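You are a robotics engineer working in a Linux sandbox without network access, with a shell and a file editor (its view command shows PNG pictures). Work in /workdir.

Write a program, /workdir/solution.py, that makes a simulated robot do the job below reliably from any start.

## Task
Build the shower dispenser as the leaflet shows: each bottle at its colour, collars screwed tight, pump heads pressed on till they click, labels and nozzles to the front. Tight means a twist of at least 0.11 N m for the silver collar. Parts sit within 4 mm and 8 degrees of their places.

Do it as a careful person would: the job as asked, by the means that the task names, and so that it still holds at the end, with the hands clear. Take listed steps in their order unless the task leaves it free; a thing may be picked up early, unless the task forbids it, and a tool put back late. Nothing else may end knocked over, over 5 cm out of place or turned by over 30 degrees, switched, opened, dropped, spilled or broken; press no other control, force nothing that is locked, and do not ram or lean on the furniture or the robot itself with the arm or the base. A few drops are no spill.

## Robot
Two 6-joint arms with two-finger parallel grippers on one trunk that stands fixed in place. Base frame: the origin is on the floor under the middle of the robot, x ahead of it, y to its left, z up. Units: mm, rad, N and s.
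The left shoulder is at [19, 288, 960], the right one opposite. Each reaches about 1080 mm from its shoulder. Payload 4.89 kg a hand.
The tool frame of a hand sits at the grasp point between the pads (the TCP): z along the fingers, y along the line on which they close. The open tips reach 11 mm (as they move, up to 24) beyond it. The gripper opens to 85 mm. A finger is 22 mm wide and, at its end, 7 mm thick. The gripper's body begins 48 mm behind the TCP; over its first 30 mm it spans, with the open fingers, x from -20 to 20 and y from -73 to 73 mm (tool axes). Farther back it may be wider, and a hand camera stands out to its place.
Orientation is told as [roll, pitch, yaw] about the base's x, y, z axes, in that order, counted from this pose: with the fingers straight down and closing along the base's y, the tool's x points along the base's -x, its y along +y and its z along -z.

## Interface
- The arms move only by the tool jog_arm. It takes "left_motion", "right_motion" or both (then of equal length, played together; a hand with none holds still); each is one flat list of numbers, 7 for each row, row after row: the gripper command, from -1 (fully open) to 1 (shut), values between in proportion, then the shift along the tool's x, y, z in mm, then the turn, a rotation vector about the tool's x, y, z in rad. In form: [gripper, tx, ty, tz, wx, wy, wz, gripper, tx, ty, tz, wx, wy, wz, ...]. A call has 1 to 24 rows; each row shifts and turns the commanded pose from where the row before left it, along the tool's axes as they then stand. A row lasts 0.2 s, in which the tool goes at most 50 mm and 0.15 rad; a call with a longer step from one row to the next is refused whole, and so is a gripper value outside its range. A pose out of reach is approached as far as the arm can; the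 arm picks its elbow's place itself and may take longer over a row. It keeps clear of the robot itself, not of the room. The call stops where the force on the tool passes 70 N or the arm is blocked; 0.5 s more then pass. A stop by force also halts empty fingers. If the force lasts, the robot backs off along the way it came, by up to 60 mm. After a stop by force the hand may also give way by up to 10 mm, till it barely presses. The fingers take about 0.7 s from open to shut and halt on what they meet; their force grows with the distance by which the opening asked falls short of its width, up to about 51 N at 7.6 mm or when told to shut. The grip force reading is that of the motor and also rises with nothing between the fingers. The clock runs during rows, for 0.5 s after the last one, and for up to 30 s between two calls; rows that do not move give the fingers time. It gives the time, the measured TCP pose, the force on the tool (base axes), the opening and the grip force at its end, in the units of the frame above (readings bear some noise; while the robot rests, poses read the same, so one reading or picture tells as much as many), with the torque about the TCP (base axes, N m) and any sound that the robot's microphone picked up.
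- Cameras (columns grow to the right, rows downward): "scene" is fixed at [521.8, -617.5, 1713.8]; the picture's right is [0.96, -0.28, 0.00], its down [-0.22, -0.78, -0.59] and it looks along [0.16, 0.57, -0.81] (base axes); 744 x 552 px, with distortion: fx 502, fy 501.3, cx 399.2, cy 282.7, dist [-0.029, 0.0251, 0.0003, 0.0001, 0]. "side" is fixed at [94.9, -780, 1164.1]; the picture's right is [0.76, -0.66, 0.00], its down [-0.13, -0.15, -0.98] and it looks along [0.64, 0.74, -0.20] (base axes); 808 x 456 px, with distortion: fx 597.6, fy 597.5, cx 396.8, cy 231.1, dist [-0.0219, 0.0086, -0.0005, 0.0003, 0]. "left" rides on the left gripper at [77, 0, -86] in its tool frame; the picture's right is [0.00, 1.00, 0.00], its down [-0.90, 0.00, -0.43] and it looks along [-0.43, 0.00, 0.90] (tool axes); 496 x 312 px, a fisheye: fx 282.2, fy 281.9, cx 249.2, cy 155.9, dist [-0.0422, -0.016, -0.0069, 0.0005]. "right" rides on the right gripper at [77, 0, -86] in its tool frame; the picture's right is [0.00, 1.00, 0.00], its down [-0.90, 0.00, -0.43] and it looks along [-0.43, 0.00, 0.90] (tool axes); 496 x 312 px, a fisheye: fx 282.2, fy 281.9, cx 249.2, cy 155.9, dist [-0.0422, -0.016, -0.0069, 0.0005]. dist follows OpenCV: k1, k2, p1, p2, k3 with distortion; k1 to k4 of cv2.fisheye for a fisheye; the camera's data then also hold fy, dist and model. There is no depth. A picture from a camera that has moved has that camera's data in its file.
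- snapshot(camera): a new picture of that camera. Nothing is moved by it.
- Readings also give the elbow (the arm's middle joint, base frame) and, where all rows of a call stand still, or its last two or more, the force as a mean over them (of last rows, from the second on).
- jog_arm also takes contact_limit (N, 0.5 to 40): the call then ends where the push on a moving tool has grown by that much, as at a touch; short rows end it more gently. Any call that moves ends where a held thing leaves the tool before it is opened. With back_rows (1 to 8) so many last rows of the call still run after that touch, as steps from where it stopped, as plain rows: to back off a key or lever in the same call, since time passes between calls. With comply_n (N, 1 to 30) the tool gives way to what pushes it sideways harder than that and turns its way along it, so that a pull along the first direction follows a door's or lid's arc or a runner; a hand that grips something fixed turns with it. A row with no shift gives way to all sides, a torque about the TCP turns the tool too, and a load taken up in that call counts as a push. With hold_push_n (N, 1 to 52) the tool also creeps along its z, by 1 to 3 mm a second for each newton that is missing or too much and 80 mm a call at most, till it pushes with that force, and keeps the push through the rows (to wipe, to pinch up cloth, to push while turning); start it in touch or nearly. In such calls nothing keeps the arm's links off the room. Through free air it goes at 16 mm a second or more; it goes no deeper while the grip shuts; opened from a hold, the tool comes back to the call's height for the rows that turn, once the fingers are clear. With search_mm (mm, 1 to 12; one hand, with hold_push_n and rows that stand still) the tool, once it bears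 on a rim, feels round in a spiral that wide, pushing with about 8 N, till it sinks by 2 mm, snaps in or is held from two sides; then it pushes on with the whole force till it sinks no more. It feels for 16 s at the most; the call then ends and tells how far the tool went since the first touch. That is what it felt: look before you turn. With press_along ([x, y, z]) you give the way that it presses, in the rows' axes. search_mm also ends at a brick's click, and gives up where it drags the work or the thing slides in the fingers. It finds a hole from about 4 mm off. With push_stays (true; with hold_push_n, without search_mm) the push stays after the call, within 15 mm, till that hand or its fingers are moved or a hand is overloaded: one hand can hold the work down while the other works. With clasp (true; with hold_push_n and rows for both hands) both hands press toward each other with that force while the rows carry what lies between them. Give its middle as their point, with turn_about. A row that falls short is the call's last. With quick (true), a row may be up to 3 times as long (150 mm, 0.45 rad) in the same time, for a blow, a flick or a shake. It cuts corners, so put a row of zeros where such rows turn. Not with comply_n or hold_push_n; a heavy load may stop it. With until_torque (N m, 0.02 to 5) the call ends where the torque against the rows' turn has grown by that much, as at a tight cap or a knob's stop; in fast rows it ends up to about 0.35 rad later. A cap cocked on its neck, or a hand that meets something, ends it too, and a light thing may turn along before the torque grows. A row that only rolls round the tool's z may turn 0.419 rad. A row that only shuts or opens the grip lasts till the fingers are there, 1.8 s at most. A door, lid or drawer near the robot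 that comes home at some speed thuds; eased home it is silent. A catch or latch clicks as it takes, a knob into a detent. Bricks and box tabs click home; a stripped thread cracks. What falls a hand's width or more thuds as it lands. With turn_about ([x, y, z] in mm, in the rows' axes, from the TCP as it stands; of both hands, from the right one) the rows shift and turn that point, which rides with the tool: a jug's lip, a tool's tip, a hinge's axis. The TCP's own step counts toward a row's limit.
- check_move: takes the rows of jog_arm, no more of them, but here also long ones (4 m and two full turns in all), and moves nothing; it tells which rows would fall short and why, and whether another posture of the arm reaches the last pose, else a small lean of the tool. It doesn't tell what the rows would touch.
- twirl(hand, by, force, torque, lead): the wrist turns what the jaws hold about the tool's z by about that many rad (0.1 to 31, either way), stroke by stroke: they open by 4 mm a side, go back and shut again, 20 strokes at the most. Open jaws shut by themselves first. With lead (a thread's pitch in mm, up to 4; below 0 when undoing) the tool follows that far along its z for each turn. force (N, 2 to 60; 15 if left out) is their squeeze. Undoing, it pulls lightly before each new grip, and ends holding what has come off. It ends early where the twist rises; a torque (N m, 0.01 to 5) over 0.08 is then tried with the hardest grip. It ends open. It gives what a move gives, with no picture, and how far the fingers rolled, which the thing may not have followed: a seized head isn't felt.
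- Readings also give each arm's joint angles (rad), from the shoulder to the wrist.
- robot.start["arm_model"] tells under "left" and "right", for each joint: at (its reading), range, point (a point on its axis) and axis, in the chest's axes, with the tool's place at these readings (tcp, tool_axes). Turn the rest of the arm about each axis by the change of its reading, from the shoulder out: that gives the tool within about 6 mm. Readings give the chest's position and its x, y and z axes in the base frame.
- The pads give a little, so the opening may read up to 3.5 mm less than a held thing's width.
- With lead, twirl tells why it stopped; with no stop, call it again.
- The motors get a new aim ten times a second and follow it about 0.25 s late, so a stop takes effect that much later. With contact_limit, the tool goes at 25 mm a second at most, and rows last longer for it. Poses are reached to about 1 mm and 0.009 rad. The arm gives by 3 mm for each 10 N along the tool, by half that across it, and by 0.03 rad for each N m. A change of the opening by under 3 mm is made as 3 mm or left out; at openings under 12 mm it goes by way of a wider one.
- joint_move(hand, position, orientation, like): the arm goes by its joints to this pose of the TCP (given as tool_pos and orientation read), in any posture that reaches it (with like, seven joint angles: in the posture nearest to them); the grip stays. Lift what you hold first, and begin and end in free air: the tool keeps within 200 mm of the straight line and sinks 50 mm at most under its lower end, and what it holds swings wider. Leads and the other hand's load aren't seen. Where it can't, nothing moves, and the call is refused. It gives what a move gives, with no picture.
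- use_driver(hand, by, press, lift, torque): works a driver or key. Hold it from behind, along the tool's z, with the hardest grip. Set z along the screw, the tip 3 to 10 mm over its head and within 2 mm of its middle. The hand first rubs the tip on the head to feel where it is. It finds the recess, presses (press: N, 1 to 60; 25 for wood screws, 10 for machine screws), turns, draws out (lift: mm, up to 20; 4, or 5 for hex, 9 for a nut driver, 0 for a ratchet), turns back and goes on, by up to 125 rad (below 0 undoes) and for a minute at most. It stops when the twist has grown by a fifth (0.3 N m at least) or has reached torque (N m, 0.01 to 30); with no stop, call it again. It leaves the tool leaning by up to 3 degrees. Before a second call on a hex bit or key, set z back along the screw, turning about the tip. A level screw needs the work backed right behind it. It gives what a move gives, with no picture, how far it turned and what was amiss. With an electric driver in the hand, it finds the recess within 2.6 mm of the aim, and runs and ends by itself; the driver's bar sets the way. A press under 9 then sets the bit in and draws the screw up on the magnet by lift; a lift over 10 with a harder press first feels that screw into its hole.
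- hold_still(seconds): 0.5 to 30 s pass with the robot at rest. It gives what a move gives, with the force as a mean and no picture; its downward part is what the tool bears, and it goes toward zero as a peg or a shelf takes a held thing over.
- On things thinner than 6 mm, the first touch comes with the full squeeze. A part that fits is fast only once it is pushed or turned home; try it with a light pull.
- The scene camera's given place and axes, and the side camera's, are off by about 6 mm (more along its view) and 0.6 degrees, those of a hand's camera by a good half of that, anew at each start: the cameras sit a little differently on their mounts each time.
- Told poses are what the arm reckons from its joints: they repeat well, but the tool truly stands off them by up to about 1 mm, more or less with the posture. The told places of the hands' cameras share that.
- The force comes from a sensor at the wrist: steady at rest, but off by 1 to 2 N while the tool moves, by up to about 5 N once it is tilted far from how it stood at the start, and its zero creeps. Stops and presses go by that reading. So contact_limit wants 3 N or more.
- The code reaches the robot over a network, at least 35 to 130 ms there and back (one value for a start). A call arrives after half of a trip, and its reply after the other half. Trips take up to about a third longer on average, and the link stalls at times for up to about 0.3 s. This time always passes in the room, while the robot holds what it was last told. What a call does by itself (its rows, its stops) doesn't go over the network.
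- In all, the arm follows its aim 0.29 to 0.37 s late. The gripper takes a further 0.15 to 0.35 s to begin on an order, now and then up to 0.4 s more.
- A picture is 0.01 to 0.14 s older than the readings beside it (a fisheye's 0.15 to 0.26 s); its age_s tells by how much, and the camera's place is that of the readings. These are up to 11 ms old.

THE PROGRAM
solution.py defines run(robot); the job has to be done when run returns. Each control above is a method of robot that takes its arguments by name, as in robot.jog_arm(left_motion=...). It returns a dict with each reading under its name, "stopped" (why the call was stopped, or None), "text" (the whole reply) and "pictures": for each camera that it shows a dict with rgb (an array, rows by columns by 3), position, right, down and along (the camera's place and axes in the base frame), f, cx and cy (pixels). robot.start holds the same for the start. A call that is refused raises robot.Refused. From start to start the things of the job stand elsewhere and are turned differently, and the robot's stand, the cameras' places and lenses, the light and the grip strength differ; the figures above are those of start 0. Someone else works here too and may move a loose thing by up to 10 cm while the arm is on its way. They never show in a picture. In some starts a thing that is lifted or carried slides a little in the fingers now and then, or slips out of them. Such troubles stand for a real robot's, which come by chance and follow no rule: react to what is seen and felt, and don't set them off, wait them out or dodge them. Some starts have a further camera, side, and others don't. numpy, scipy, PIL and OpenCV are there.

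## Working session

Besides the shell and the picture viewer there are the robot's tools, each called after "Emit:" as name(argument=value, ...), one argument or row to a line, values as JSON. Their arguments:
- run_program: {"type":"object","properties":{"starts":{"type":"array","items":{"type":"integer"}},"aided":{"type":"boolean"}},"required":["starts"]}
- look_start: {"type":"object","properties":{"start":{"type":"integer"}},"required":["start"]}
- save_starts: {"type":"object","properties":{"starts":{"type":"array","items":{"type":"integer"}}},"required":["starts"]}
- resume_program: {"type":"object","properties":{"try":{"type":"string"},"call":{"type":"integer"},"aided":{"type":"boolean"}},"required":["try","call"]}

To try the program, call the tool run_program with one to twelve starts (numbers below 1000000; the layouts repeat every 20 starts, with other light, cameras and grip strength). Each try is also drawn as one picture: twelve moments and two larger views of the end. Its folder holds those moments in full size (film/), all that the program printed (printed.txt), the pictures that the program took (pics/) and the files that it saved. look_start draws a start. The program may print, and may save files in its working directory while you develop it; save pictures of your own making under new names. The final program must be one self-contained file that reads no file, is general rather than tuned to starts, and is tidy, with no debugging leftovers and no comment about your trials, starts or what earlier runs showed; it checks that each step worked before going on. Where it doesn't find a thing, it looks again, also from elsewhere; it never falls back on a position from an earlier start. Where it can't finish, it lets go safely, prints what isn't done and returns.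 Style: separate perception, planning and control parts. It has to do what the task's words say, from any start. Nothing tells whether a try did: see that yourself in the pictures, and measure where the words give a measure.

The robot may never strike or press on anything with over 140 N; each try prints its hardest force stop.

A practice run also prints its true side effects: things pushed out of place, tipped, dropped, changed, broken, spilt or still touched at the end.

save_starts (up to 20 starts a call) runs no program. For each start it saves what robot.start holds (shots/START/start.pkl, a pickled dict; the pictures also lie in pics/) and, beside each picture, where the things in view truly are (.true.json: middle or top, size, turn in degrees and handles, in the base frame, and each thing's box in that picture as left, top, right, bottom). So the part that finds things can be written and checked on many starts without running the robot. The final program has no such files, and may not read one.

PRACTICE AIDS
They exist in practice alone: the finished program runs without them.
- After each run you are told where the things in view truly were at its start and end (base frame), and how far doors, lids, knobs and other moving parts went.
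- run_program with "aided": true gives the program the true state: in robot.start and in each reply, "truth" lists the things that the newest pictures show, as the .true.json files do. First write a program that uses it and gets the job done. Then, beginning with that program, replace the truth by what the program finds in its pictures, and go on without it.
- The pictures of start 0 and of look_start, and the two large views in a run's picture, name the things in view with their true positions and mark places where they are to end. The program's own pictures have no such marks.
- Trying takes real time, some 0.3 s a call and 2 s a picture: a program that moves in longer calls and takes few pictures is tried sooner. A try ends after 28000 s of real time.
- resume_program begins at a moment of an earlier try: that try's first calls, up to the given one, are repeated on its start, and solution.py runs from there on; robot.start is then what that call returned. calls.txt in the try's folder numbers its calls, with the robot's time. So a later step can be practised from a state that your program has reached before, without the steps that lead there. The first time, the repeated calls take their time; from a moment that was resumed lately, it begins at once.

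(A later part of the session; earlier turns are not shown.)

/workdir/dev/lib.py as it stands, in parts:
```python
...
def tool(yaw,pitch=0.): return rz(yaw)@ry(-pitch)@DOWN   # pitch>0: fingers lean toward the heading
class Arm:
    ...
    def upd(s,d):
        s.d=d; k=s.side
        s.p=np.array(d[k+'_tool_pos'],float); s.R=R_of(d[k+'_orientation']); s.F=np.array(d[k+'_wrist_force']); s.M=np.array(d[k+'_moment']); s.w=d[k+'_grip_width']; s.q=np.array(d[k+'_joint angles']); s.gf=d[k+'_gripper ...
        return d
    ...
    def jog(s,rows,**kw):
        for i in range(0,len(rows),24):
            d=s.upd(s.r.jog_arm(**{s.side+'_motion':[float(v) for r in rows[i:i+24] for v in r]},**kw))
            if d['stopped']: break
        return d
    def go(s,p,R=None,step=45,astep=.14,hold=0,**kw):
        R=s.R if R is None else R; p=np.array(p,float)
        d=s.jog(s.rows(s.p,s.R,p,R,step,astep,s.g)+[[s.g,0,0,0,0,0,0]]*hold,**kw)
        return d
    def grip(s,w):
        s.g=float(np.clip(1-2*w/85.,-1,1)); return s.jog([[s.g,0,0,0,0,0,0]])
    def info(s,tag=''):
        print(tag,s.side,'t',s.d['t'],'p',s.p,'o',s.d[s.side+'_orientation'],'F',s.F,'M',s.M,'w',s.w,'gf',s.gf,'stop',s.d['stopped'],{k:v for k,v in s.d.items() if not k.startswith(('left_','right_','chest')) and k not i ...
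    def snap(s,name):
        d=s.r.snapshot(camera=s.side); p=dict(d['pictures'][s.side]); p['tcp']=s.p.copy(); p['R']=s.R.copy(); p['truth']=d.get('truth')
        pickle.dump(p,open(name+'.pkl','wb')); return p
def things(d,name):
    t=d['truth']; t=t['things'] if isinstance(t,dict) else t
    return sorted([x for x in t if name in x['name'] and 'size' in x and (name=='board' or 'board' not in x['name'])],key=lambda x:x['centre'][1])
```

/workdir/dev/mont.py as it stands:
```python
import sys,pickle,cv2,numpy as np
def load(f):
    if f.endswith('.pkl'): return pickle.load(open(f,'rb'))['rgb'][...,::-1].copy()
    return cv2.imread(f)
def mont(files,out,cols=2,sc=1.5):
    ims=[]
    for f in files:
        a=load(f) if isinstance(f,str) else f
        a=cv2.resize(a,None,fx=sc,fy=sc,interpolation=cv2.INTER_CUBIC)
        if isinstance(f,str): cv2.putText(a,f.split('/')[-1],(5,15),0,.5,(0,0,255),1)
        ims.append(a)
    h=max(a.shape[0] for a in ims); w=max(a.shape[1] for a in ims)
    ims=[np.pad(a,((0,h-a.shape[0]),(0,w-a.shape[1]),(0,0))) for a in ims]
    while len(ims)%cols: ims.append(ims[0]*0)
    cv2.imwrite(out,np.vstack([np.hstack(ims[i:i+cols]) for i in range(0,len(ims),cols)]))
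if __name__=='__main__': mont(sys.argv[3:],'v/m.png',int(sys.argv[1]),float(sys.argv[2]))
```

View /workdir/v/m.png

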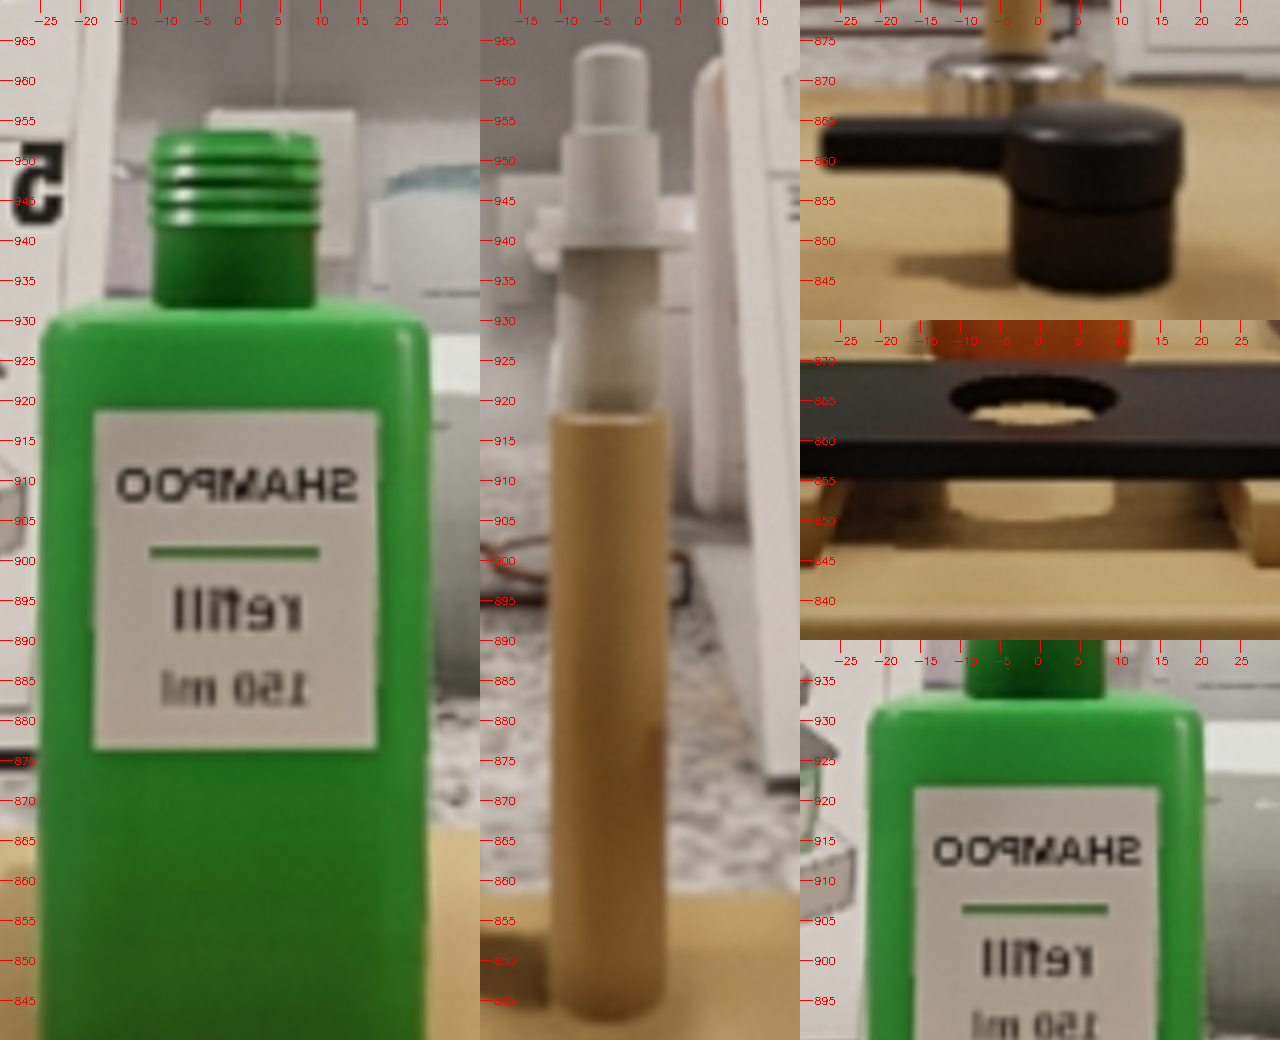

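```bash
cd /workdir; cat > dev/e2.py <<'E'
def wrap(a): return (a+np.pi)%(2*np.pi)-np.pi
def tru(robot,A,name,k=0,tag=None):
    d=robot.snapshot(camera=A.side)
    p=dict(d['pictures'][A.side]); p['tcp']=A.p.copy(); p['R']=A.R.copy(); p['truth']=d.get('truth')
    if tag: pickle.dump(p,open(tag+'.pkl','wb'))
    t=things(d,name); print('   truth',tag,[(x['centre'],x['yaw'],x['tilt'],x['foot_top_z']) for x in t]); return t
def turn(A,p,y0,y1):
    n=int(np.ceil(abs(y1-y0)/2.5))+0 or 1; p0=A.p.copy()
    for i in range(1,n+1): A.go(p0+(np.array(p)-p0)*i/n,tool(y0+(y1-y0)*i/n),hold=2)
def run(robot):
    L,Rr=Arm(robot,'left'),Arm(robot,'right')
    T=robot.start
    cad=things(T,'caddy')[0]; c=np.array(cad['centre'])
    L.go([520,300,1100],tool(0))
    for i,(dx,dy,z,y,pt) in enumerate([(-80,0,1080,0,0),(-60,-20,1020,1.4,0),(-60,20,1020,-1.4,0),(-100,0,1020,0,.5),(-80,0,1000,0,0)]):
        if i==2: Rr.go(Rr.p,tool(0))
        Rr.go([c[0]+dx,c[1]+dy,z],tool(y,pt),hold=3); Rr.snap(f'rc{i}')
    y0=wrap(np.radians(cad['yaw'])); y1=-np.pi/2
    if abs(y0)>np.pi/2: y0=wrap(y0+np.pi); y1=np.pi/2
    Rr.go([c[0],c[1],930],tool(y0),hold=2); Rr.snap('rc5'); Rr.go([c[0],c[1],868],tool(y0),step=20); Rr.grip(0); Rr.info('caddy grip')
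    Rr.go([c[0]-20,c[1],915],step=20,hold=2); Rr.info('caddy lifted')
    C=np.array([622,-72.])
    Rr.go([C[0],C[1],915],tool(y0),step=25); Rr.go([C[0],C[1],915],tool(y1),hold=2);Rr.snap('rc6'); Rr.go([C[0],C[1],874],tool(y1),step=20); Rr.go([C[0],C[1],860],tool(y1),step=3,contact_limit=6); Rr.info('caddy down')
    Rr.grip(85); Rr.go([C[0],C[1],1000],tool(y1)); Rr.go([C[0],C[1],1000],tool(0),hold=2)
    cad=tru(robot,Rr,'caddy',tag='rc7')[0]; C=np.array(cad['centre'][:2]); cy=np.radians(cad['yaw']); ax=np.array([np.cos(cy),np.sin(cy)])
    Rr.go([560,-400,1080],tool(0))
    for i,(dx,dy,z,y,pt) in enumerate([(0,80,1080,0,0),(0,20,1020,1.4,0),(0,60,1020,-1.4,0),(-40,40,1020,0,.5),(0,0,1000,0,0)]):
        if i==2: L.go(L.p,tool(0))
        L.go([C[0]+dx,C[1]+dy,z],tool(y,pt),hold=3); L.snap(f'lc{i}')
    for name,k in(('green',-1),('orange',1),('purple',0)):
        b=things(T,name)[0]; p=np.array(b['centre']); y0=wrap(np.radians(b['yaw'])); y1=cy
        if abs(y0+np.pi/2)>np.pi/2+.3: y0=wrap(y0+np.pi); y1=cy+np.pi
        ycur=L.d['left_orientation'][2]; L.grip(60)
        turn(L,[p[0],p[1],1030],ycur,y0); L.snap(name+'0'); L.go([p[0],p[1],930],tool(y0),step=25,hold=2); L.snap(name+'1'); L.grip(0); L.info('grip')
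        L.go([p[0],p[1],1050],tool(y0),step=30,hold=2); L.info('lift'); L.snap(name+'2')
        q=C+60*k*ax; turn(L,[q[0],q[1],1050],y0,y1); L.go([q[0],q[1],968],tool(y1),step=25,hold=2); tru(robot,L,name,tag=name+'3')
        L.go([q[0],q[1],915],tool(y1),step=5,contact_limit=8); L.info('down'); L.grip(58); L.go([q[0],q[1],1030],tool(y1),step=30,hold=2); tru(robot,L,name,tag=name+'4')
    b=things(T,'plate')[0]; p=np.array(b['centre']); y0=np.radians(b['yaw']); ycur=L.d['left_orientation'][2]
    turn(L,[p[0],p[1],1000],ycur,y0); L.snap('plate0'); L.go([p[0],p[1],876],tool(y0),step=25,hold=2); L.snap('plate1'); L.grip(0); L.info('grip')
    L.go([p[0],p[1],1000],tool(y0),step=30,hold=2); L.info('lift'); L.snap('plate2')
    L.go([C[0],C[1],1000],tool(cy),step=30); L.go([C[0],C[1],976],tool(cy),hold=2); tru(robot,L,'plate',tag='plate3')
    L.go([C[0],C[1],940],tool(cy),step=4,contact_limit=6); L.info('down'); L.grip(58); L.go([C[0],C[1],1030],tool(cy),hold=2); tru(robot,L,'plate',tag='plate4')
    L.go([520,300,1100],tool(0))
    pu=things(T,'white pump')
    for k in(-1,0,1):
        p=np.array(pu[1-k]['centre']); Rr.grip(35); Rr.go([p[0],p[1],1020],tool(0),hold=2); Rr.snap(f'pump{k+1}0'); Rr.go([p[0],p[1],967.5],tool(0),step=20,hold=2);Rr.snap(f'pump{k+1}1'); Rr.grip(0); Rr.info('grip')
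        Rr.go([p[0],p[1],1080],tool(0),step=20,hold=2); Rr.info('lift'); Rr.snap(f'pump{k+1}2')
        q=C+60*k*ax; Rr.go([q[0],q[1],1078],tool(0),step=30,hold=3); tru(robot,Rr,'white pump',tag=f'pump{k+1}3')
        Rr.go([q[0],q[1],965],tool(0),step=5,contact_limit=5); Rr.info('down'); Rr.snap(f'pump{k+1}4'); Rr.grip(35); Rr.go([q[0],q[1],1030],tool(0),hold=2); tru(robot,Rr,'white pump',tag=f'pump{k+1}5')
    co=things(T,'collar')
    for k in(-1,0,1):
        p=np.array(co[1-k]['centre']); Rr.grip(52); Rr.go([p[0],p[1],1020],tool(0)); Rr.go([p[0],p[1],920],tool(0),hold=2); Rr.snap(f'col{k+1}0'); Rr.go([p[0],p[1],873],tool(0),step=20,hold=2); Rr.grip(0); Rr.info('grip')
        Rr.go([p[0],p[1],1010],tool(0),step=30,hold=2); Rr.info('lift'); Rr.snap(f'col{k+1}2')
        q=C+60*k*ax; Rr.go([q[0],q[1],1005],tool(0),step=30,hold=3); tru(robot,Rr,'collar',tag=f'col{k+1}3')
        Rr.go([q[0],q[1],955],tool(0),step=3,contact_limit=4); Rr.info('down'); tru(robot,Rr,'collar',tag=f'col{k+1}4')
        d=Rr.upd(robot.twirl(hand='right',by=25,force=25,torque=.16,lead=3)); Rr.info('twirl'); print([l for l in d['text'].split('\n') if not l.startswith(('left','right','chest'))])
        Rr.g=1-2*Rr.w/85; tru(robot,Rr,'collar',tag=f'col{k+1}5'); Rr.grip(52); Rr.go([q[0],q[1],1030]); turn(Rr,[q[0],q[1],1030],Rr.d['right_orientation'][2],0); tru(robot,Rr,'caddy',tag=f'col{k+1}6')
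    he=things(T,'head')
    for k in(-1,0,1):
        h=he[1-k]; a=np.radians(h['yaw']); p=np.array(h['centre'])+11.5*np.array([-np.sin(a),np.cos(a),0]); y0=wrap(a+np.pi/2); y1=wrap(cy+np.pi/2)
        Rr.grip(40); Rr.go([p[0],p[1],1020],tool(y0)); Rr.go([p[0],p[1],920],tool(y0),hold=2); Rr.snap(f'head{k+1}0'); Rr.go([p[0],p[1],876],tool(y0),step=20,hold=2); Rr.grip(0); Rr.info('grip')
        Rr.go([p[0],p[1],1020],tool(y0),step=30,hold=2); Rr.info('lift'); Rr.snap(f'head{k+1}2')
        q=C+60*k*ax; Rr.go([q[0],q[1],1020],tool(y1),step=30); Rr.go([q[0],q[1],1008],tool(y1),hold=3); tru(robot,Rr,'head',tag=f'head{k+1}3')
        Rr.go([q[0],q[1],985],tool(y1),step=2,contact_limit=4); Rr.info('down'); tru(robot,Rr,'head')
        for i in range(9):
            d=Rr.jog([[Rr.g,0,0,2,0,0,0]]); Rr.info('press')
            if abs(Rr.F[2])>48: break
        tru(robot,Rr,'head',tag=f'head{k+1}4'); Rr.go(Rr.p); Rr.grip(40); Rr.go([q[0],q[1],1050],hold=2); tru(robot,Rr,'head',tag=f'head{k+1}5')
    Rr.go([C[0]-90,C[1],960],tool(0,.9),hold=3); Rr.snap('end0'); Rr.go([C[0]-60,C[1],1060],tool(0,0),hold=3); Rr.snap('end1')
E
sed -i "s/if not k.startswith(('left_','right_','chest'))/if not k.startswith(('left','right','chest'))/" dev/lib.py
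cat dev/lib.py dev/e2.py > solution.py
```

```text
(no output)
```

Emit:
run_program(
  starts=[0],
  aided=true,
)

```text
start 0: the program ran to its end; ended at 490 s after 284 calls; force stops 0; side effects: sd collar on the floor; picture: runs/004_start0/film.png
truly, at the start (base frame, mm): dispenser caddy middle [703.0, -110.0, 857.0], turned 138.0 degrees; green shampoo bottle middle [740.0, 135.0, 899.0], turned -84.0 degrees; white pump middle [747.0, -275.0, 906.0], turned -90.0 degrees; purple conditioner bottle middle [722.0, 294.0, 899.0], turned -84.0 degrees; white pump middle [747.0, -355.0, 906.0], turned -90.0 degrees; orange body wash bottle middle [719.0, 230.0, 899.0], turned 89.0 degrees; white pump middle [747.0, -435.0, 906.0], turned -90.0 degrees; black lock plate middle [641.0, 204.0, 857.0], turned -84.0 degrees; silver collar middle [690.0, -275.0, 855.0], turned -90.0 degrees; black pump head middle [628.0, -295.0, 856.0], turned -6.0 degrees; silver collar middle [690.0, -355.0, 855.0], turned -90.0 degrees; black pump head middle [630.0, -356.0, 856.0], turned 0.0 degrees; silver collar middle [690.0, -435.0, 855.0], turned -90.0 degrees; black pump head middle [630.0, -436.0, 856.0], turned 0.0 degrees; bottle board middle [691.0, 210.0, 846.0], turned -84.0 degrees; pump board middle [685.0, -355.0, 878.0], turned -90.0 degrees
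truly, at the end (base frame, mm): dispenser caddy middle [622.0, -71.0, 857.0], turned -90.0 degrees; green shampoo bottle middle [623.0, -11.0, 901.0], turned -90.0 degrees; white pump middle [623.0, -11.0, 921.0], turned -94.0 degrees; purple conditioner bottle middle [623.0, -72.0, 901.0], turned -90.0 degrees; white pump middle [623.0, -72.0, 921.0], turned -90.0 degrees; orange body wash bottle middle [622.0, -131.0, 901.0], turned -90.0 degrees; white pump middle [622.0, -131.0, 921.0], turned -89.0 degrees; black lock plate middle [624.0, -72.0, 935.0], turned -90.0 degrees; silver collar middle [623.0, -11.0, 951.0], turned -36.0 degrees; black pump head middle [611.0, -11.0, 978.0], turned -90.0 degrees; silver collar middle [-281.0, -541.0, 9.0], turned -84.0 degrees; black pump head middle [611.0, -72.0, 982.0], turned -91.0 degrees; silver collar middle [215.0, -86.0, 61.0], turned 108.0 degrees; black pump head middle [610.0, -130.0, 978.0], turned -95.0 degrees; bottle board middle [691.0, 210.0, 846.0], turned -84.0 degrees; shower dispenser leaflet middle [909.0, -116.0, 971.0], turned -90.0 degrees
truly, parts that move: make-up drawer slides from 0 (shut) to 360 (open) mm: 0 at the start, 0 to 0 on the way, 0 at the end; UV steriliser start button slides from 0 (shut) to 2 (open) mm: -0 at the start, -0 to -0 on the way, -0 at the end; UV steriliser lid turns from 0 (shut) to 105 (open) degrees: -0 at the start, -0 to -0 on the way, -0 at the end; steamer nozzle turns from 0 (shut) to 30 (open) degrees: -0 at the start, -0 to -0 on the way, -0 at the end; wax pot's bail turns from 0 (shut) to 180 (open) degrees: -0 at the start, -0 to -0 on the way, -0 at the end; nail drawer slides from 0 (shut) to 360 (open) mm: 0 at the start, 0 to 0 on the way, 0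 at the end
4.4 1020.1] o [-0.002, 0.002, 1.576] F [0.1 0.7 0. ] M [-0.09  0.    0.01] w 22.8 gf 50.9 stop None {}
   truth head23 [([610.0, -132.0, 988.0], -90.0, 0, [978.0, 998.0]), ([611.0, -72.0, 982.0], -90.0, 4, [970.0, 993.0]), ([612.0, -12.0, 978.0], -90.0, 1, [968.0, 988.0])]
down right t 472.5 p [ 621.9 -132.4 1006.7] o [0.005, 0.005, 0.002] F [0.1 0.4 0. ] M [-0.05  0.    0.02] w 22.8 gf 50.7 stop stopped in row 4 (right hand): the force on the tool changed by as much as was asked; the commanded pose now lies on the row's line, as far along as the tool got {'stopped in row 4 (right hand)': "the force on the tool changed by as much as was asked; the commanded pose now lies on the row's line, as far along as the tool got"}
   truth None [([610.0, -132.0, 987.0], -90.0, 0, [976.0, 997.0]), ([611.0, -72.0, 982.0], -90.0, 4, [970.0, 993.0]), ([612.0, -12.0, 978.0], -90.0, 1, [968.0, 988.0])]
press right t 473.5 p [ 622.  -132.5 1006. ] o [0.005, 0.005, 0.002] F [-0.3  0.4  3. ] M [-0.07 -0.03  0.02] w 22.8 gf 51.1 stop None {}
press right t 474.4 p [ 622.2 -132.4 1005.9] o [0.005, 0.003, 0.002] F [-0.4  0.1  7.3] M [-0.05  0.02  0.01] w 22.8 gf 51.4 stop None {}
press right t 475.3 p [ 622.4 -132.1 1005.1] o [0.007, 0.001, 0.002] F [-0.8  0.  10. ] M [-0.05  0.01  0.02] w 22.8 gf 50.9 stop None {}
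press right t 476.1 p [ 622.5 -132.1 1004.2] o [0.007, 0.001, 0.002] F [-0.3  0.1 11. ] M [-0.1   0.1   0.03] w 22.8 gf 50.5 stop None {}
press right t 477.0 p [ 622.7 -132.6 1003.7] o [0.007, 0.0, 0.002] F [-0.5  0.7 14.8] M [-0.04  0.12  0.03] w 22.8 gf 51.2 stop None {}
press right t 477.9 p [ 622.6 -132.5 1003.1] o [0.009, -0.002, 0.002] F [-0.6  0.8 18.5] M [-0.05  0.12  0.03] w 22.8 gf 50.9 stop None {}
press right t 478.8 p [ 622.5 -132.1 1002.7] o [0.007, -0.002, 0.002] F [-0.1 -0.3 20.3] M [-0.09  0.1   0.03] w 22.8 gf 50.8 stop None {}
press right t 479.7 p [ 623.  -132.1 1002.2] o [0.007, -0.003, 0.002] F [-0.8 -0.3 23.2] M [-0.1   0.05  0.03] w 22.8 gf 50.5 stop None {}
press right t 480.6 p [ 622.6 -132.4  997.8] o [0.007, -0.002, 0.002] F [-0.2  0.3 19.3] M [-0.1   0.05  0.04] w 22.8 gf 50.6 stop None {'heard': 'snap'}
   truth head24 [([611.0, -132.0, 978.0], -90.0, 0, [968.0, 988.0]), ([611.0, -72.0, 982.0], -90.0, 3, [971.0, 993.0]), ([612.0, -12.0, 978.0], -90.0, 1, [968.0, 988.0])]
   truth head25 [([611.0, -132.0, 978.0], -90.0, 0, [968.0, 988.0]), ([611.0, -72.0, 982.0], -90.0, 3, [971.0, 993.0]), ([612.0, -12.0, 978.0], -90.0, 1, [968.0, 988.0])]
```

```bash
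cd /workdir; cat > dev/pr.sh <<'E'
sed -e 's/; the commanded pose now.*//' -e 's/the force on the tool changed by as much as was asked/CONTACT/' -e 's/ stop None {}//' -e 's/\.0\([],]\)/\1/g' -e 's/  */ /g' "$@"
E
sh dev/pr.sh runs/004_start0/printed.txt | grep -v '^press' | cut -c1-420 | head -90
```

```text
caddy grip right t 25.8 p [ 703.1 -110.3 867.9] o [0, -0.007, -0.73] F [-0.6 -0.8 0.6] M [ 0.09 -0.08 -0.07] w 72.0 gf 50.6
caddy lifted right t 27.5 p [ 683.6 -110.5 914.7] o [0, -0.005, -0.729] F [ 0.3 -0.2 -7.7] M [ 0.04 0.05 -0.01] w 72.0 gf 50.6
caddy down right t 36.3 p [622.4 -71.9 867.9] o [0, -0.003, 1.574] F [ 0.3 -1. -4.8] M [0.07 0.11 0. ] w 72.0 gf 51.0 stop stopped in row 5 (right hand): CONTACT
 truth rc7 [([622, -72, 857], -90, 0, [838, 876])]
grip left t 72.3 p [739.9 135. 930.5] o [-0.002, -0.005, -1.464] F [0.3 0. 0.9] M [0.03 0.04 0. ] w 45.2 gf 50.0
lift left t 74.2 p [ 739.8 134.7 1049.6] o [0.002, 0.004, -1.464] F [-0.2 0.1 0. ] M [-0.01 -0.04 0. ] w 45.2 gf 50.1
 truth green3 [([622, -12, 936], -90, 0, [883, 990])]
down left t 80.9 p [622.4 -11.5 932.4] o [0, -0.005, -1.574] F [ 0.2 -0.2 2. ] M [0.05 0.02 0.01] w 45.2 gf 50.2 stop stopped in row 10 (left hand): CONTACT
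 truth green4 [([622, -11, 901], -90, 0, [848, 954])]
grip left t 91.9 p [719.4 229.3 930. ] o [0.004, -0.003, -1.582] F [-0.3 0.1 0.9] M [ 0. -0.03 0. ] w 45.2 gf 50.7
lift left t 94.0 p [ 719.4 230.3 1050.3] o [-0.004, -0.002, -1.592] F [-0.1 -0.2 0.1] M [ 0.03 -0.01 0. ] w 45.2 gf 51.0
 truth orange3 [([622, -134, 937], -90, 1, [883, 990])]
down left t 105.6 p [ 622. -130.4 932. ] o [0.002, -0.003, 1.571] F [-0.2 0.9 1.7] M [-0.02 -0.03 0. ] w 45.2 gf 50.0 stop stopped in row 10 (left hand): CONTACT
 truth orange4 [([622, -133, 901], -90, 0, [848, 954])]
grip left t 120.5 p [722.3 294.2 930.5] o [0, -0.002, -1.468] F [0.1 0.2 0.6] M [-0.01 0.02 0. ] w 45.2 gf 50.4
lift left t 122.4 p [ 721.5 293.1 1050.1] o [0, -0.002, -1.468] F [ 0. -0.2 -0.2] M [ 0.04 -0.01 0. ] w 45.2 gf 49.8
 truth purple3 [([622, -72, 937], -89, 0, [884, 990])]
down left t 130.0 p [622.6 -71.6 932.5] o [0, -0.002, -1.574] F [-0.1 -0.2 2.4] M [0.03 0. 0. ] w 45.2 gf 50.5 stop stopped in row 10 (left hand): CONTACT
 truth purple4 [([621, -73, 901], -90, 0, [848, 954])]
grip left t 140.4 p [641.1 203.5 876.2] o [0.005, -0.007, -1.457] F [0.2 0.3 0.9] M [-0.03 0.04 0.01] w 40.0 gf 50.3
lift left t 142.5 p [ 641.2 203.7 1000.2] o [0.003, 0.004, -1.466] F [ 0.3 -0.2 0.2] M [0.05 0.05 0. ] w 40.0 gf 50.7
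 truth plate3 [([622, -71, 957], -90, 1, [954, 960])]
down left t 148.7 p [622.4 -72. 956.3] o [-0.002, -0.005, -1.568] F [ 0.1 -0.3 1.5] M [0.03 0.01 0. ] w 40.0 gf 50.5 stop stopped in row 7 (left hand): CONTACT
 truth plate4 [([622, -71, 935], -90, 0, [933, 938])]
grip right t 161.8 p [ 747.5 -274.9 967.6] o [0.002, 0.005, -0.002] F [0.1 0.2 0.8] M [0.04 0.01 0.01] w 12.0 gf 51.2
lift right t 164.2 p [ 746.4 -275. 1079.7] o [-0.002, -0.005, 0.007] F [-0.2 0. -0.9] M [-0.01 -0.03 0. ] w 12.0 gf 51.3
 truth pump03 [([747, -435, 906], -90, 0, [848, 963]), ([747, -355, 906], -90, 0, [848, 963]), ([623, -12, 1017], -90, 0, [959, 1074])]
down right t 172.7 p [622.8 -11.4 983. ] o [0, 0.002, -0.002] F [-0.2 0. 1.6] M [ 0. -0.03 0. ] w 12.0 gf 50.8 stop stopped in row 22 (right hand): CONTACT
 truth pump05 [([747, -435, 906], -90, 0, [848, 963]), ([747, -355, 906], -90, 0, [848, 963]), ([622, -11, 921], -90, 0, [864, 978])]
grip right t 182.8 p [ 747.2 -355.2 967.6] o [0.002, 0, 0] F [0.3 0.1 0.1] M [0. 0.06 0. ] w 12.0 gf 51.4
lift right t 185.1 p [ 747. -354.4 1079.7] o [0.002, 0, 0] F [ 0.2 0.3 -0.7] M [-0.04 0.03 0. ] w 12.0 gf 50.5
 truth pump13 [([747, -435, 906], -90, 0, [848, 963]), ([622, -71, 1015], -90, 0, [958, 1072]), ([622, -11, 921], -90, 0, [864, 978])]
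down right t 193.6 p [621.5 -71.7 983.1] o [0.002, 0, 0] F [0.5 0. 0.9] M [-0.01 0.07 0.02] w 12.0 gf 50.7 stop stopped in row 21 (right hand): CONTACT
 truth pump15 [([747, -435, 906], -90, 0, [848, 963]), ([622, -72, 921], -90, 0, [864, 978]), ([622, -11, 921], -90, 0, [864, 978])]
grip right t 203.7 p [ 747.4 -434.3 967.2] o [0.002, -0.002, 0] F [0.5 0.1 0.3] M [-0.05 0.09 0.01] w 12.0 gf 50.8
lift right t 206.0 p [ 746.9 -434.9 1079.8] o [-0.005, 0.007, 0] F [ 0.8 -0.2 -0.2] M [ 0.02 0.12 -0.02] w 12.0 gf 51.0
 truth pump23 [([621, -133, 1017], -90, 1, [960, 1075]), ([622, -72, 921], -90, 0, [864, 978]), ([622, -11, 921], -90, 0, [864, 978])]
down right t 214.5 p [ 621.7 -132.2 982.5] o [0.003, -0.003, -0.002] F [0.3 0.1 1.1] M [0.01 0.06 0. ] w 12.0 gf 51.3 stop stopped in row 21 (right hand): CONTACT
 truth pump25 [([621, -132, 921], -90, 0, [864, 978]), ([622, -72, 921], -90, 0, [864, 978]), ([622, -11, 921], -90, 0, [864, 978])]
grip right t 226.0 p [ 689.4 -274.6 872.7] o [0, -0.002, -0.002] F [0.5 0.5 0.9] M [-0.08 0.07 0.02] w 32.1 gf 50.0
lift right t 228.1 p [ 690.7 -275.1 1010.2] o [0, -0.002, -0.002] F [ 0.5 -0.1 -0.3] M [-0.01 0.08 0. ] w 32.1 gf 49.4
 truth col03 [([690, -435, 855], -90, 0, [846, 864]), ([690, -355, 855], -90, 0, [846, 864]), ([622, -12, 987], -90, 0, [978, 997])]
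down right t 234.6 p [621.7 -12. 976.1] o [0, 0.005, 0.007] F [ 0.3 -0.3 1.4] M [0.01 0.1 0.01] w 32.1 gf 49.8 stop stopped in row 12 (right hand): CONTACT
 truth col04 [([690, -435, 855], -90, 0, [846, 864]), ([690, -355, 855], -90, 0, [846, 864]), ([622, -12, 958], -89, 0, [949, 967])]
twirl right t 303.8 p [622.6 -11.9 969.5] o [-0.004, -0.004, -2.285] F [0.1 0.4 0. ] M [-0.06 0.01 0.01] w 48.0 gf 0.0 stop None {'fingers rolled': 17.977, 'strokes': 7}
['t: 303.8', 'fingers rolled: 17.977', 'strokes: 7']
 truth col05 [([690, -435, 855], -90, 0, [846, 864]), ([690, -355, 855], -90, 0, [846, 864]), ([622, -12, 951], -40, 0, [942, 960])]
 truth col06 [([622, -72, 857], -90, 0, [838, 876])]
grip right t 319.5 p [ 689.8 -354.9 873.4] o [-0.004, 0, -0.005] F [0. 0.2 0.8] M [-0.03 0.01 0.02] w 32.1 gf 49.4
lift right t 321.6 p [ 689.9 -355.1 1010.2] o [-0.002, 0.004, 0.004] F [ 0.6 0.5 -0.3] M [-0.08 0.08 0. ] w 32.1 gf 49.7
 truth col13 [([690, -435, 855], -90, 0, [846, 864]), ([623, -72, 987], -90, 0, [978, 996]), ([623, -5, 952], -36, 4, [941, 962])]
down right t 326.1 p [ 623.4 -73.7 1005.5] o [0, -0.003, -0.007] F [ 1.4 -5. 0.9] M [-0.14 0.04 0.02] w 32.1 gf 49.4 stop stopped in row 2 (right hand): CONTACT
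 truth col14 [([690, -435, 855], -90, 0, [846, 864]), ([624, -74, 987], -90, 0, [978, 996]), ([623, -6, 952], -36, 4, [941, 962])]
twirl right t 347.9 p [ 622.1 -72. 1002.4] o [0.002, -0.001, 0.873] F [0.2 0.3 0.3] M [-0.03 0.04 0. ] w 0.0 gf 41.1 stop the grip shut on nothing {'heard': 'thud, thud, thud', 'fingers rolled': 2.269, 'strokes': 2}
['t: 347.9', 'heard: thud, thud, thud', 'fingers rolled: 2.269', 'strokes: 2', 'stopped: the grip shut on nothing']
 truth col15 [([-281, -541, 9], -84, 180, [0, 18]), ([690, -435, 855], -90, 0, [846, 864]), ([623, -11, 951], -37, 0, [942, 960])]
 truth col16 [([622, -71, 857], -90, 0, [838, 876])]
grip right t 361.2 p [ 690.2 -434.7 873.9] o [0, 0.002, 0.002] F [0.1 0.5 0.4] M [-0.09 0.02 0.02] w 32.1 gf 50.2
lift right t 363.3 p [ 689.3 -435.2 1009. ] o [0, -0.002, 0.002] F [ 0.2 0.2 -0.3] M [-0.02 0.04 0. ] w 32.1 gf 50.9
 truth col23 [([-281, -541, 9], -84, 180, [0, 18]), ([622, -132, 987], -90, 0, [978, 996]), ([623, -5, 952], -37, 4, [941, 962])]
down right t 368.0 p [ 622.5 -131.9 1005.7] o [-0.002, -0.004, 0.002] F [ 0.6 -2.4 1.1] M [-0.04 0.03 0.01] w 32.1 gf 51.3 stop stopped in row 2 (right hand): CONTACT
 truth col24 [([-281, -541, 9], -84, 180, [0, 18]), ([622, -132, 987], -90, 0, [978, 996]), ([623, -5, 952], -37, 4, [941, 962])]
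twirl right t 390.7 p [ 620. -129.9 1002.5] o [0, 0.004, 0.698] F [0.4 0.5 0.5] M [-0.06 0.05 0.01] w 0.0 gf 41.0 stop the grip shut on nothing {'heard': 'thud, thud', 'fingers rolled': 2.443, 'strokes': 2}
['t: 390.7', 'heard: thud, thud', 'fingers rolled: 2.443', 'strokes: 2', 'stopped: the grip shut on nothing']
 truth col25 [([-281, -541, 9], -84, 180, [0, 18]), ([215, -86, 61], 108, 90, [42, 81]), ([622, -11, 951], -37, 0, [942, 960])]
 truth col26 [([622, -71, 857], -90, 0, [838, 876])]
grip right t 404.6 p [ 629.2 -283.9 876.2] o [0, 0, 1.473] F [0.8 0.4 0.4] M [-0.06 0.11 0.03] w 22.8 gf 50.9
lift right t 406.7 p [ 629.2 -283. 1020.6] o [-0.003, 0, 1.464] F [ 0.8 0.3 -0.6] M [-0.04 0.11 0.01] w 22.8 gf 51.1
 truth head03 [([630, -436, 856], 0, 0, [846, 866]), ([630, -356, 856], 0, 0, [846, 866]), ([611, -12, 988], -90, 1, [978, 999])]
down right t 412.7 p [ 622.4 -12. 1005.8] o [-0.007, 0.002, -0.001] F [0.3 0.3 0.4] M [-0.05 0.05 0.03] w 22.8 gf 50.9 stop stopped in row 4 (right hand): CONTACT
 truth None [([630, -436, 856], 0, 0, [846, 866]), ([630, -356, 856], 0, 0, [846, 866]), ([611, -12, 985], -90, 1, [975, 996])]
 truth head04 [([630, -436, 856], 0, 0, [846, 866]), ([630, -356, 856], 0, 0, [846, 866]), ([611, -12, 978], -90, 1, [967, 988])]
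 truth head05 [([630, -436, 856], 0, 0, [846, 866]), ([630, -356, 856], 0, 0, [846, 866]), ([612, -12, 978], -90, 1, [967, 989])]
grip right t 434.2 p [ 629.9 -344.7 875.9] o [0.007, 0.002, 1.566] F [0.7 0.1 0.8] M [-0.01 0.08 0.03] w 22.8 gf 50.5
lift right t 436.2 p [ 629.4 -344.6 1019.8] o [-0.007, -0.003, 1.574] F [ 0.2 0.2 -0.1] M [-0.01 0.02 0.02] w 22.8 gf 51.0
 truth head13 [([630, -436, 856], 0, 0, [846, 866]), ([610, -72, 989], -90, 0, [979, 999]), ([612, -12, 978], -90, 1, [968, 989])]
down right t 442.4 p [ 622.4 -71.8 1006.1] o [0.001, 0, -0.002] F [ 0.8 -0.2 0.1] M [0.03 0.1 0.03] w 22.8 gf 50.5 stop stopped in row 4 (right hand): CONTACT
 truth None [([630, -436, 856], 0, 0, [846, 866]), ([611, -72, 986], -90, 3, [974, 997]), ([612, -12, 978], -90, 1, [968, 989])]
 truth head14 [([630, -436, 856], 0, 0, [846, 866]), ([611, -72, 981], -90, 4, [970, 993]), ([612, -12, 978], -90, 1, [968, 988])]
 truth head15 [([630, -436, 856], 0, 0, [846, 866]), ([611, -72, 982], -90, 4, [970, 993]), ([612, -12, 978], -90, 1, [968, 988])]
grip right t 464.3 p [ 630.4 -425. 876.2] o [0.003, 0, 1.567] F [0.4 0.2 1.2] M [-0.01 0.06 0.03] w 22.8 gf 51.0
lift right t 466.4 p [ 629.2 -424.4 1020.1] o [-0.002, 0.002, 1.576] F [0.1 0.7 0. ] M [-0.09 0. 0.01] w 22.8 gf 50.9
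 truth head23 [([610, -132, 988], -90, 0, [978, 998]), ([611, -72, 982], -90, 4, [970, 993]), ([612, -12, 978], -90, 1, [968, 988])]
down right t 472.5 p [ 621.9 -132.4 1006.7] o [0.005, 0.005, 0.002] F [0.1 0.4 0. ] M [-0.05 0. 0.02] w 22.8 gf 50.7 stop stopped in row 4 (right hand): CONTACT
 truth None [([610, -132, 987], -90, 0, [976, 997]), ([611, -72, 982], -90, 4, [970, 993]), ([612, -12, 978], -90, 1, [968, 988])]
 truth head24 [([611, -132, 978], -90, 0, [968, 988]), ([611, -72, 982], -90, 3, [971, 993]), ([612, -12, 978], -90, 1, [968, 988])]
 truth head25 [([611, -132, 978], -90, 0, [968, 988]), ([611, -72, 982], -90, 3, [971, 993]), ([612, -12, 978], -90, 1, [968, 988])]
```

View /workdir/runs/004_start0/film.png

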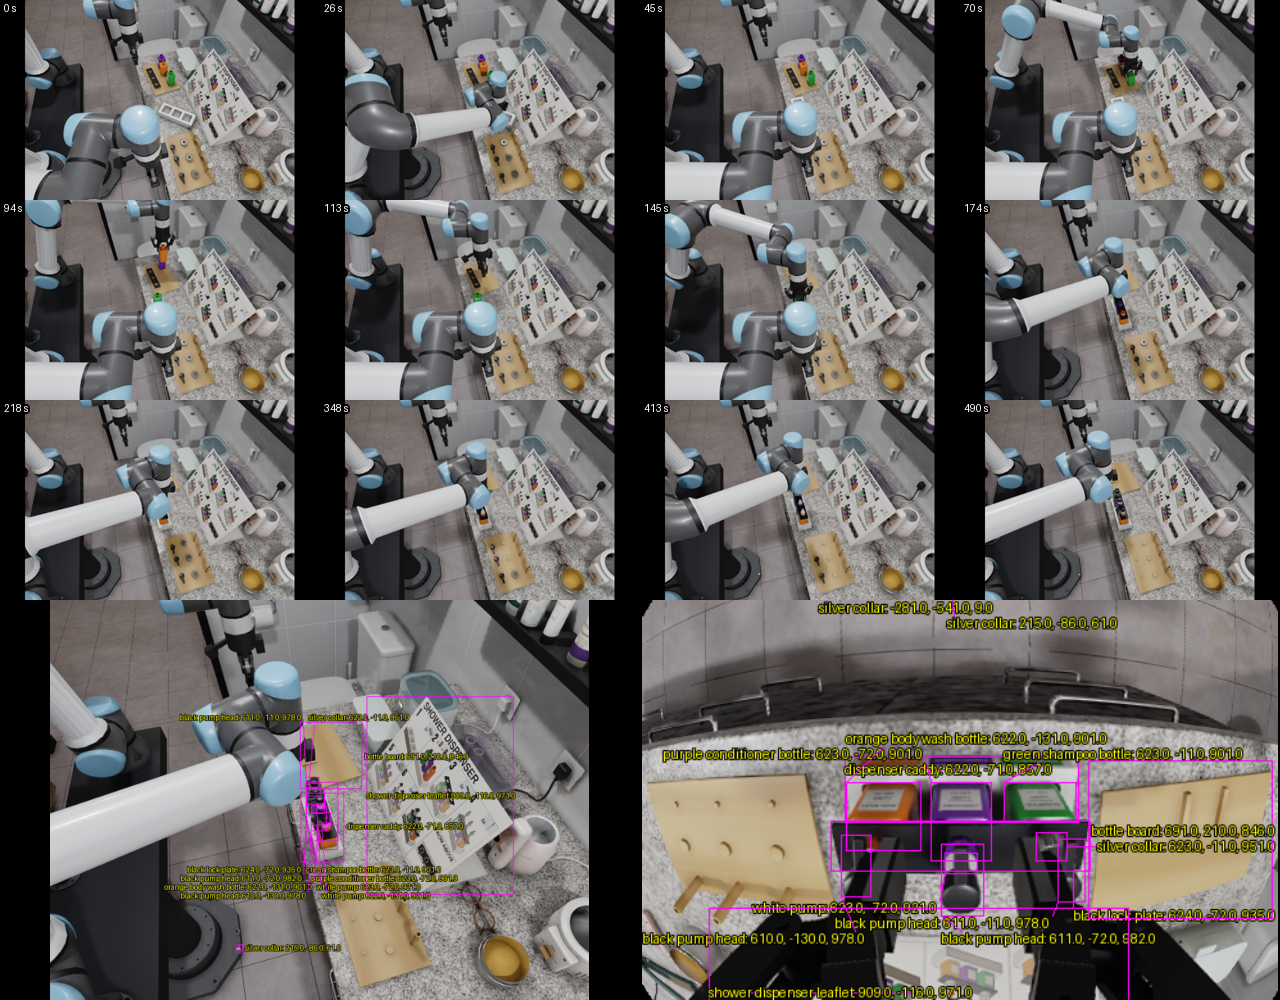

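```bash
cd /workdir; sh dev/pr.sh runs/004_start0/printed.txt | grep '^press' | head -18 | cut -c1-160; grep -n twirl runs/004_start0/calls.txt; awk '$2>212 && $2<236' runs/004_start0/calls.txt | tr '\n' ';'; r=runs/004_start0; python3 dev/mont.py 3 1.05 $r/{green0,green1,green3,plate0,plate2,plate3,plate4,pump00,pump02,pump03,pump15,col00,col03,col05,head03}.pkl
```

```text
press right t 413.6 p [ 622.4 -12. 1005.6] o [-0.005, 0, -0.002] F [0.3 0.4 2.7] M [-0.08 0.05 0.03] w 22.8 gf 50.1
press right t 414.5 p [ 622.4 -11.9 1005.4] o [-0.005, 0, -0.002] F [0.2 0. 6.8] M [-0.04 0.07 0.02] w 22.8 gf 51.0
press right t 415.4 p [ 622.6 -12.3 1004.4] o [-0.003, -0.002, -0.002] F [0. 0.5 8.8] M [-0.05 0.07 0.03] w 22.8 gf 50.8
press right t 416.3 p [ 622.9 -11.7 1003.6] o [-0.005, -0.002, -0.002] F [-0.3 0.1 11.5] M [-0.08 0.08 0.04] w 22.8 gf 51.1
press right t 417.2 p [ 623. -12.1 1003.2] o [-0.004, -0.003, -0.002] F [-0.7 0.4 13.6] M [-0.01 0.03 0.04] w 22.8 gf 50.7
press right t 418.1 p [ 622.7 -12.2 1002.3] o [-0.004, -0.005, -0.002] F [-0.3 0. 16.3] M [-0.01 0.1 0.03] w 22.8 gf 51.1
press right t 419.0 p [ 622.6 -12.1 1000.8] o [-0.002, -0.007, -0.002] F [ 0.1 0.1 16.4] M [ 0.01 -0.01 0.03] w 22.8 gf 51.0
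press right t 419.9 p [623. -12. 998.6] o [-0.004, -0.005, -0.002] F [-0.1 0.1 17.2] M [-0.03 0.01 0.02] w 22.8 gf 51.1 stop None {'heard': 'snap'}
press right t 420.7 p [623.2 -12.3 998.1] o [-0.002, -0.005, -0.002] F [-0.3 0.5 20.1] M [-0.02 0.13 0.02] w 22.8 gf 51.4
press right t 443.4 p [ 622.3 -72.4 1006. ] o [0.001, 0, -0.002] F [0.6 0.5 2.6] M [-0.01 0.09 0.01] w 22.8 gf 50.5
press right t 444.3 p [ 622.4 -72.2 1005.9] o [0.002, -0.002, -0.002] F [0.2 0. 7. ] M [0. 0.09 0.02] w 22.8 gf 51.4
press right t 445.2 p [ 622.3 -72.1 1005.2] o [0.002, -0.003, -0.002] F [-0.1 0.2 10.6] M [-0.07 0.08 0.03] w 22.8 gf 50.7
press right t 446.1 p [ 622.4 -71.9 1004.1] o [0.002, -0.003, -0.002] F [-0.6 0.2 11.3] M [-0.09 0.02 0.04] w 22.8 gf 50.7
press right t 446.9 p [ 622.1 -72. 1003.7] o [0.002, -0.003, -0.002] F [ 0.5 0.7 15.6] M [-0.09 0.03 0.03] w 22.8 gf 50.9
press right t 447.8 p [ 622.6 -71.8 1003.1] o [0.002, -0.005, -0.002] F [-0.7 0.5 19. ] M [-0.12 0.04 0.03] w 22.8 gf 50.7
press right t 448.7 p [ 622.5 -71.9 1002.7] o [0.003, -0.007, -0.001] F [ 0. 0.6 21.4] M [-0.12 0.11 0.02] w 22.8 gf 50.4
press right t 449.6 p [ 621.9 -72.2 1002.4] o [0.003, -0.009, -0.001] F [ 0.6 0.6 24.4] M [-0.07 0.08 0.02] w 22.8 gf 50.7
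press right t 450.5 p [ 622.1 -72. 1002. ] o [0.003, -0.009, -0.001] F [ 0.3 0.1 27.1] M [-0.07 0.1 0.02] w 22.8 gf 50.9
158:158 303.8 s twirl
176:176 347.9 s twirl
194:194 390.7 s twirl
141 214.5 s jog_arm;142 214.6 s snapshot;143 216.1 s jog_arm;144 217.6 s jog_arm;145 217.6 s snapshot;146 218.9 s jog_arm;147 220.4 s jog_arm;148 222.1 s jog_arm;149 222.2 s snapshot;150 223.9 s jog_arm;151 226.0 s jog_arm;152 228.1 s jog_arm;153 228.2 s snapshot;154 231.4 s jog_arm;155 231.5 s snapshot;156 234.6 s jog_arm;157 234.7 s snapshot;
```

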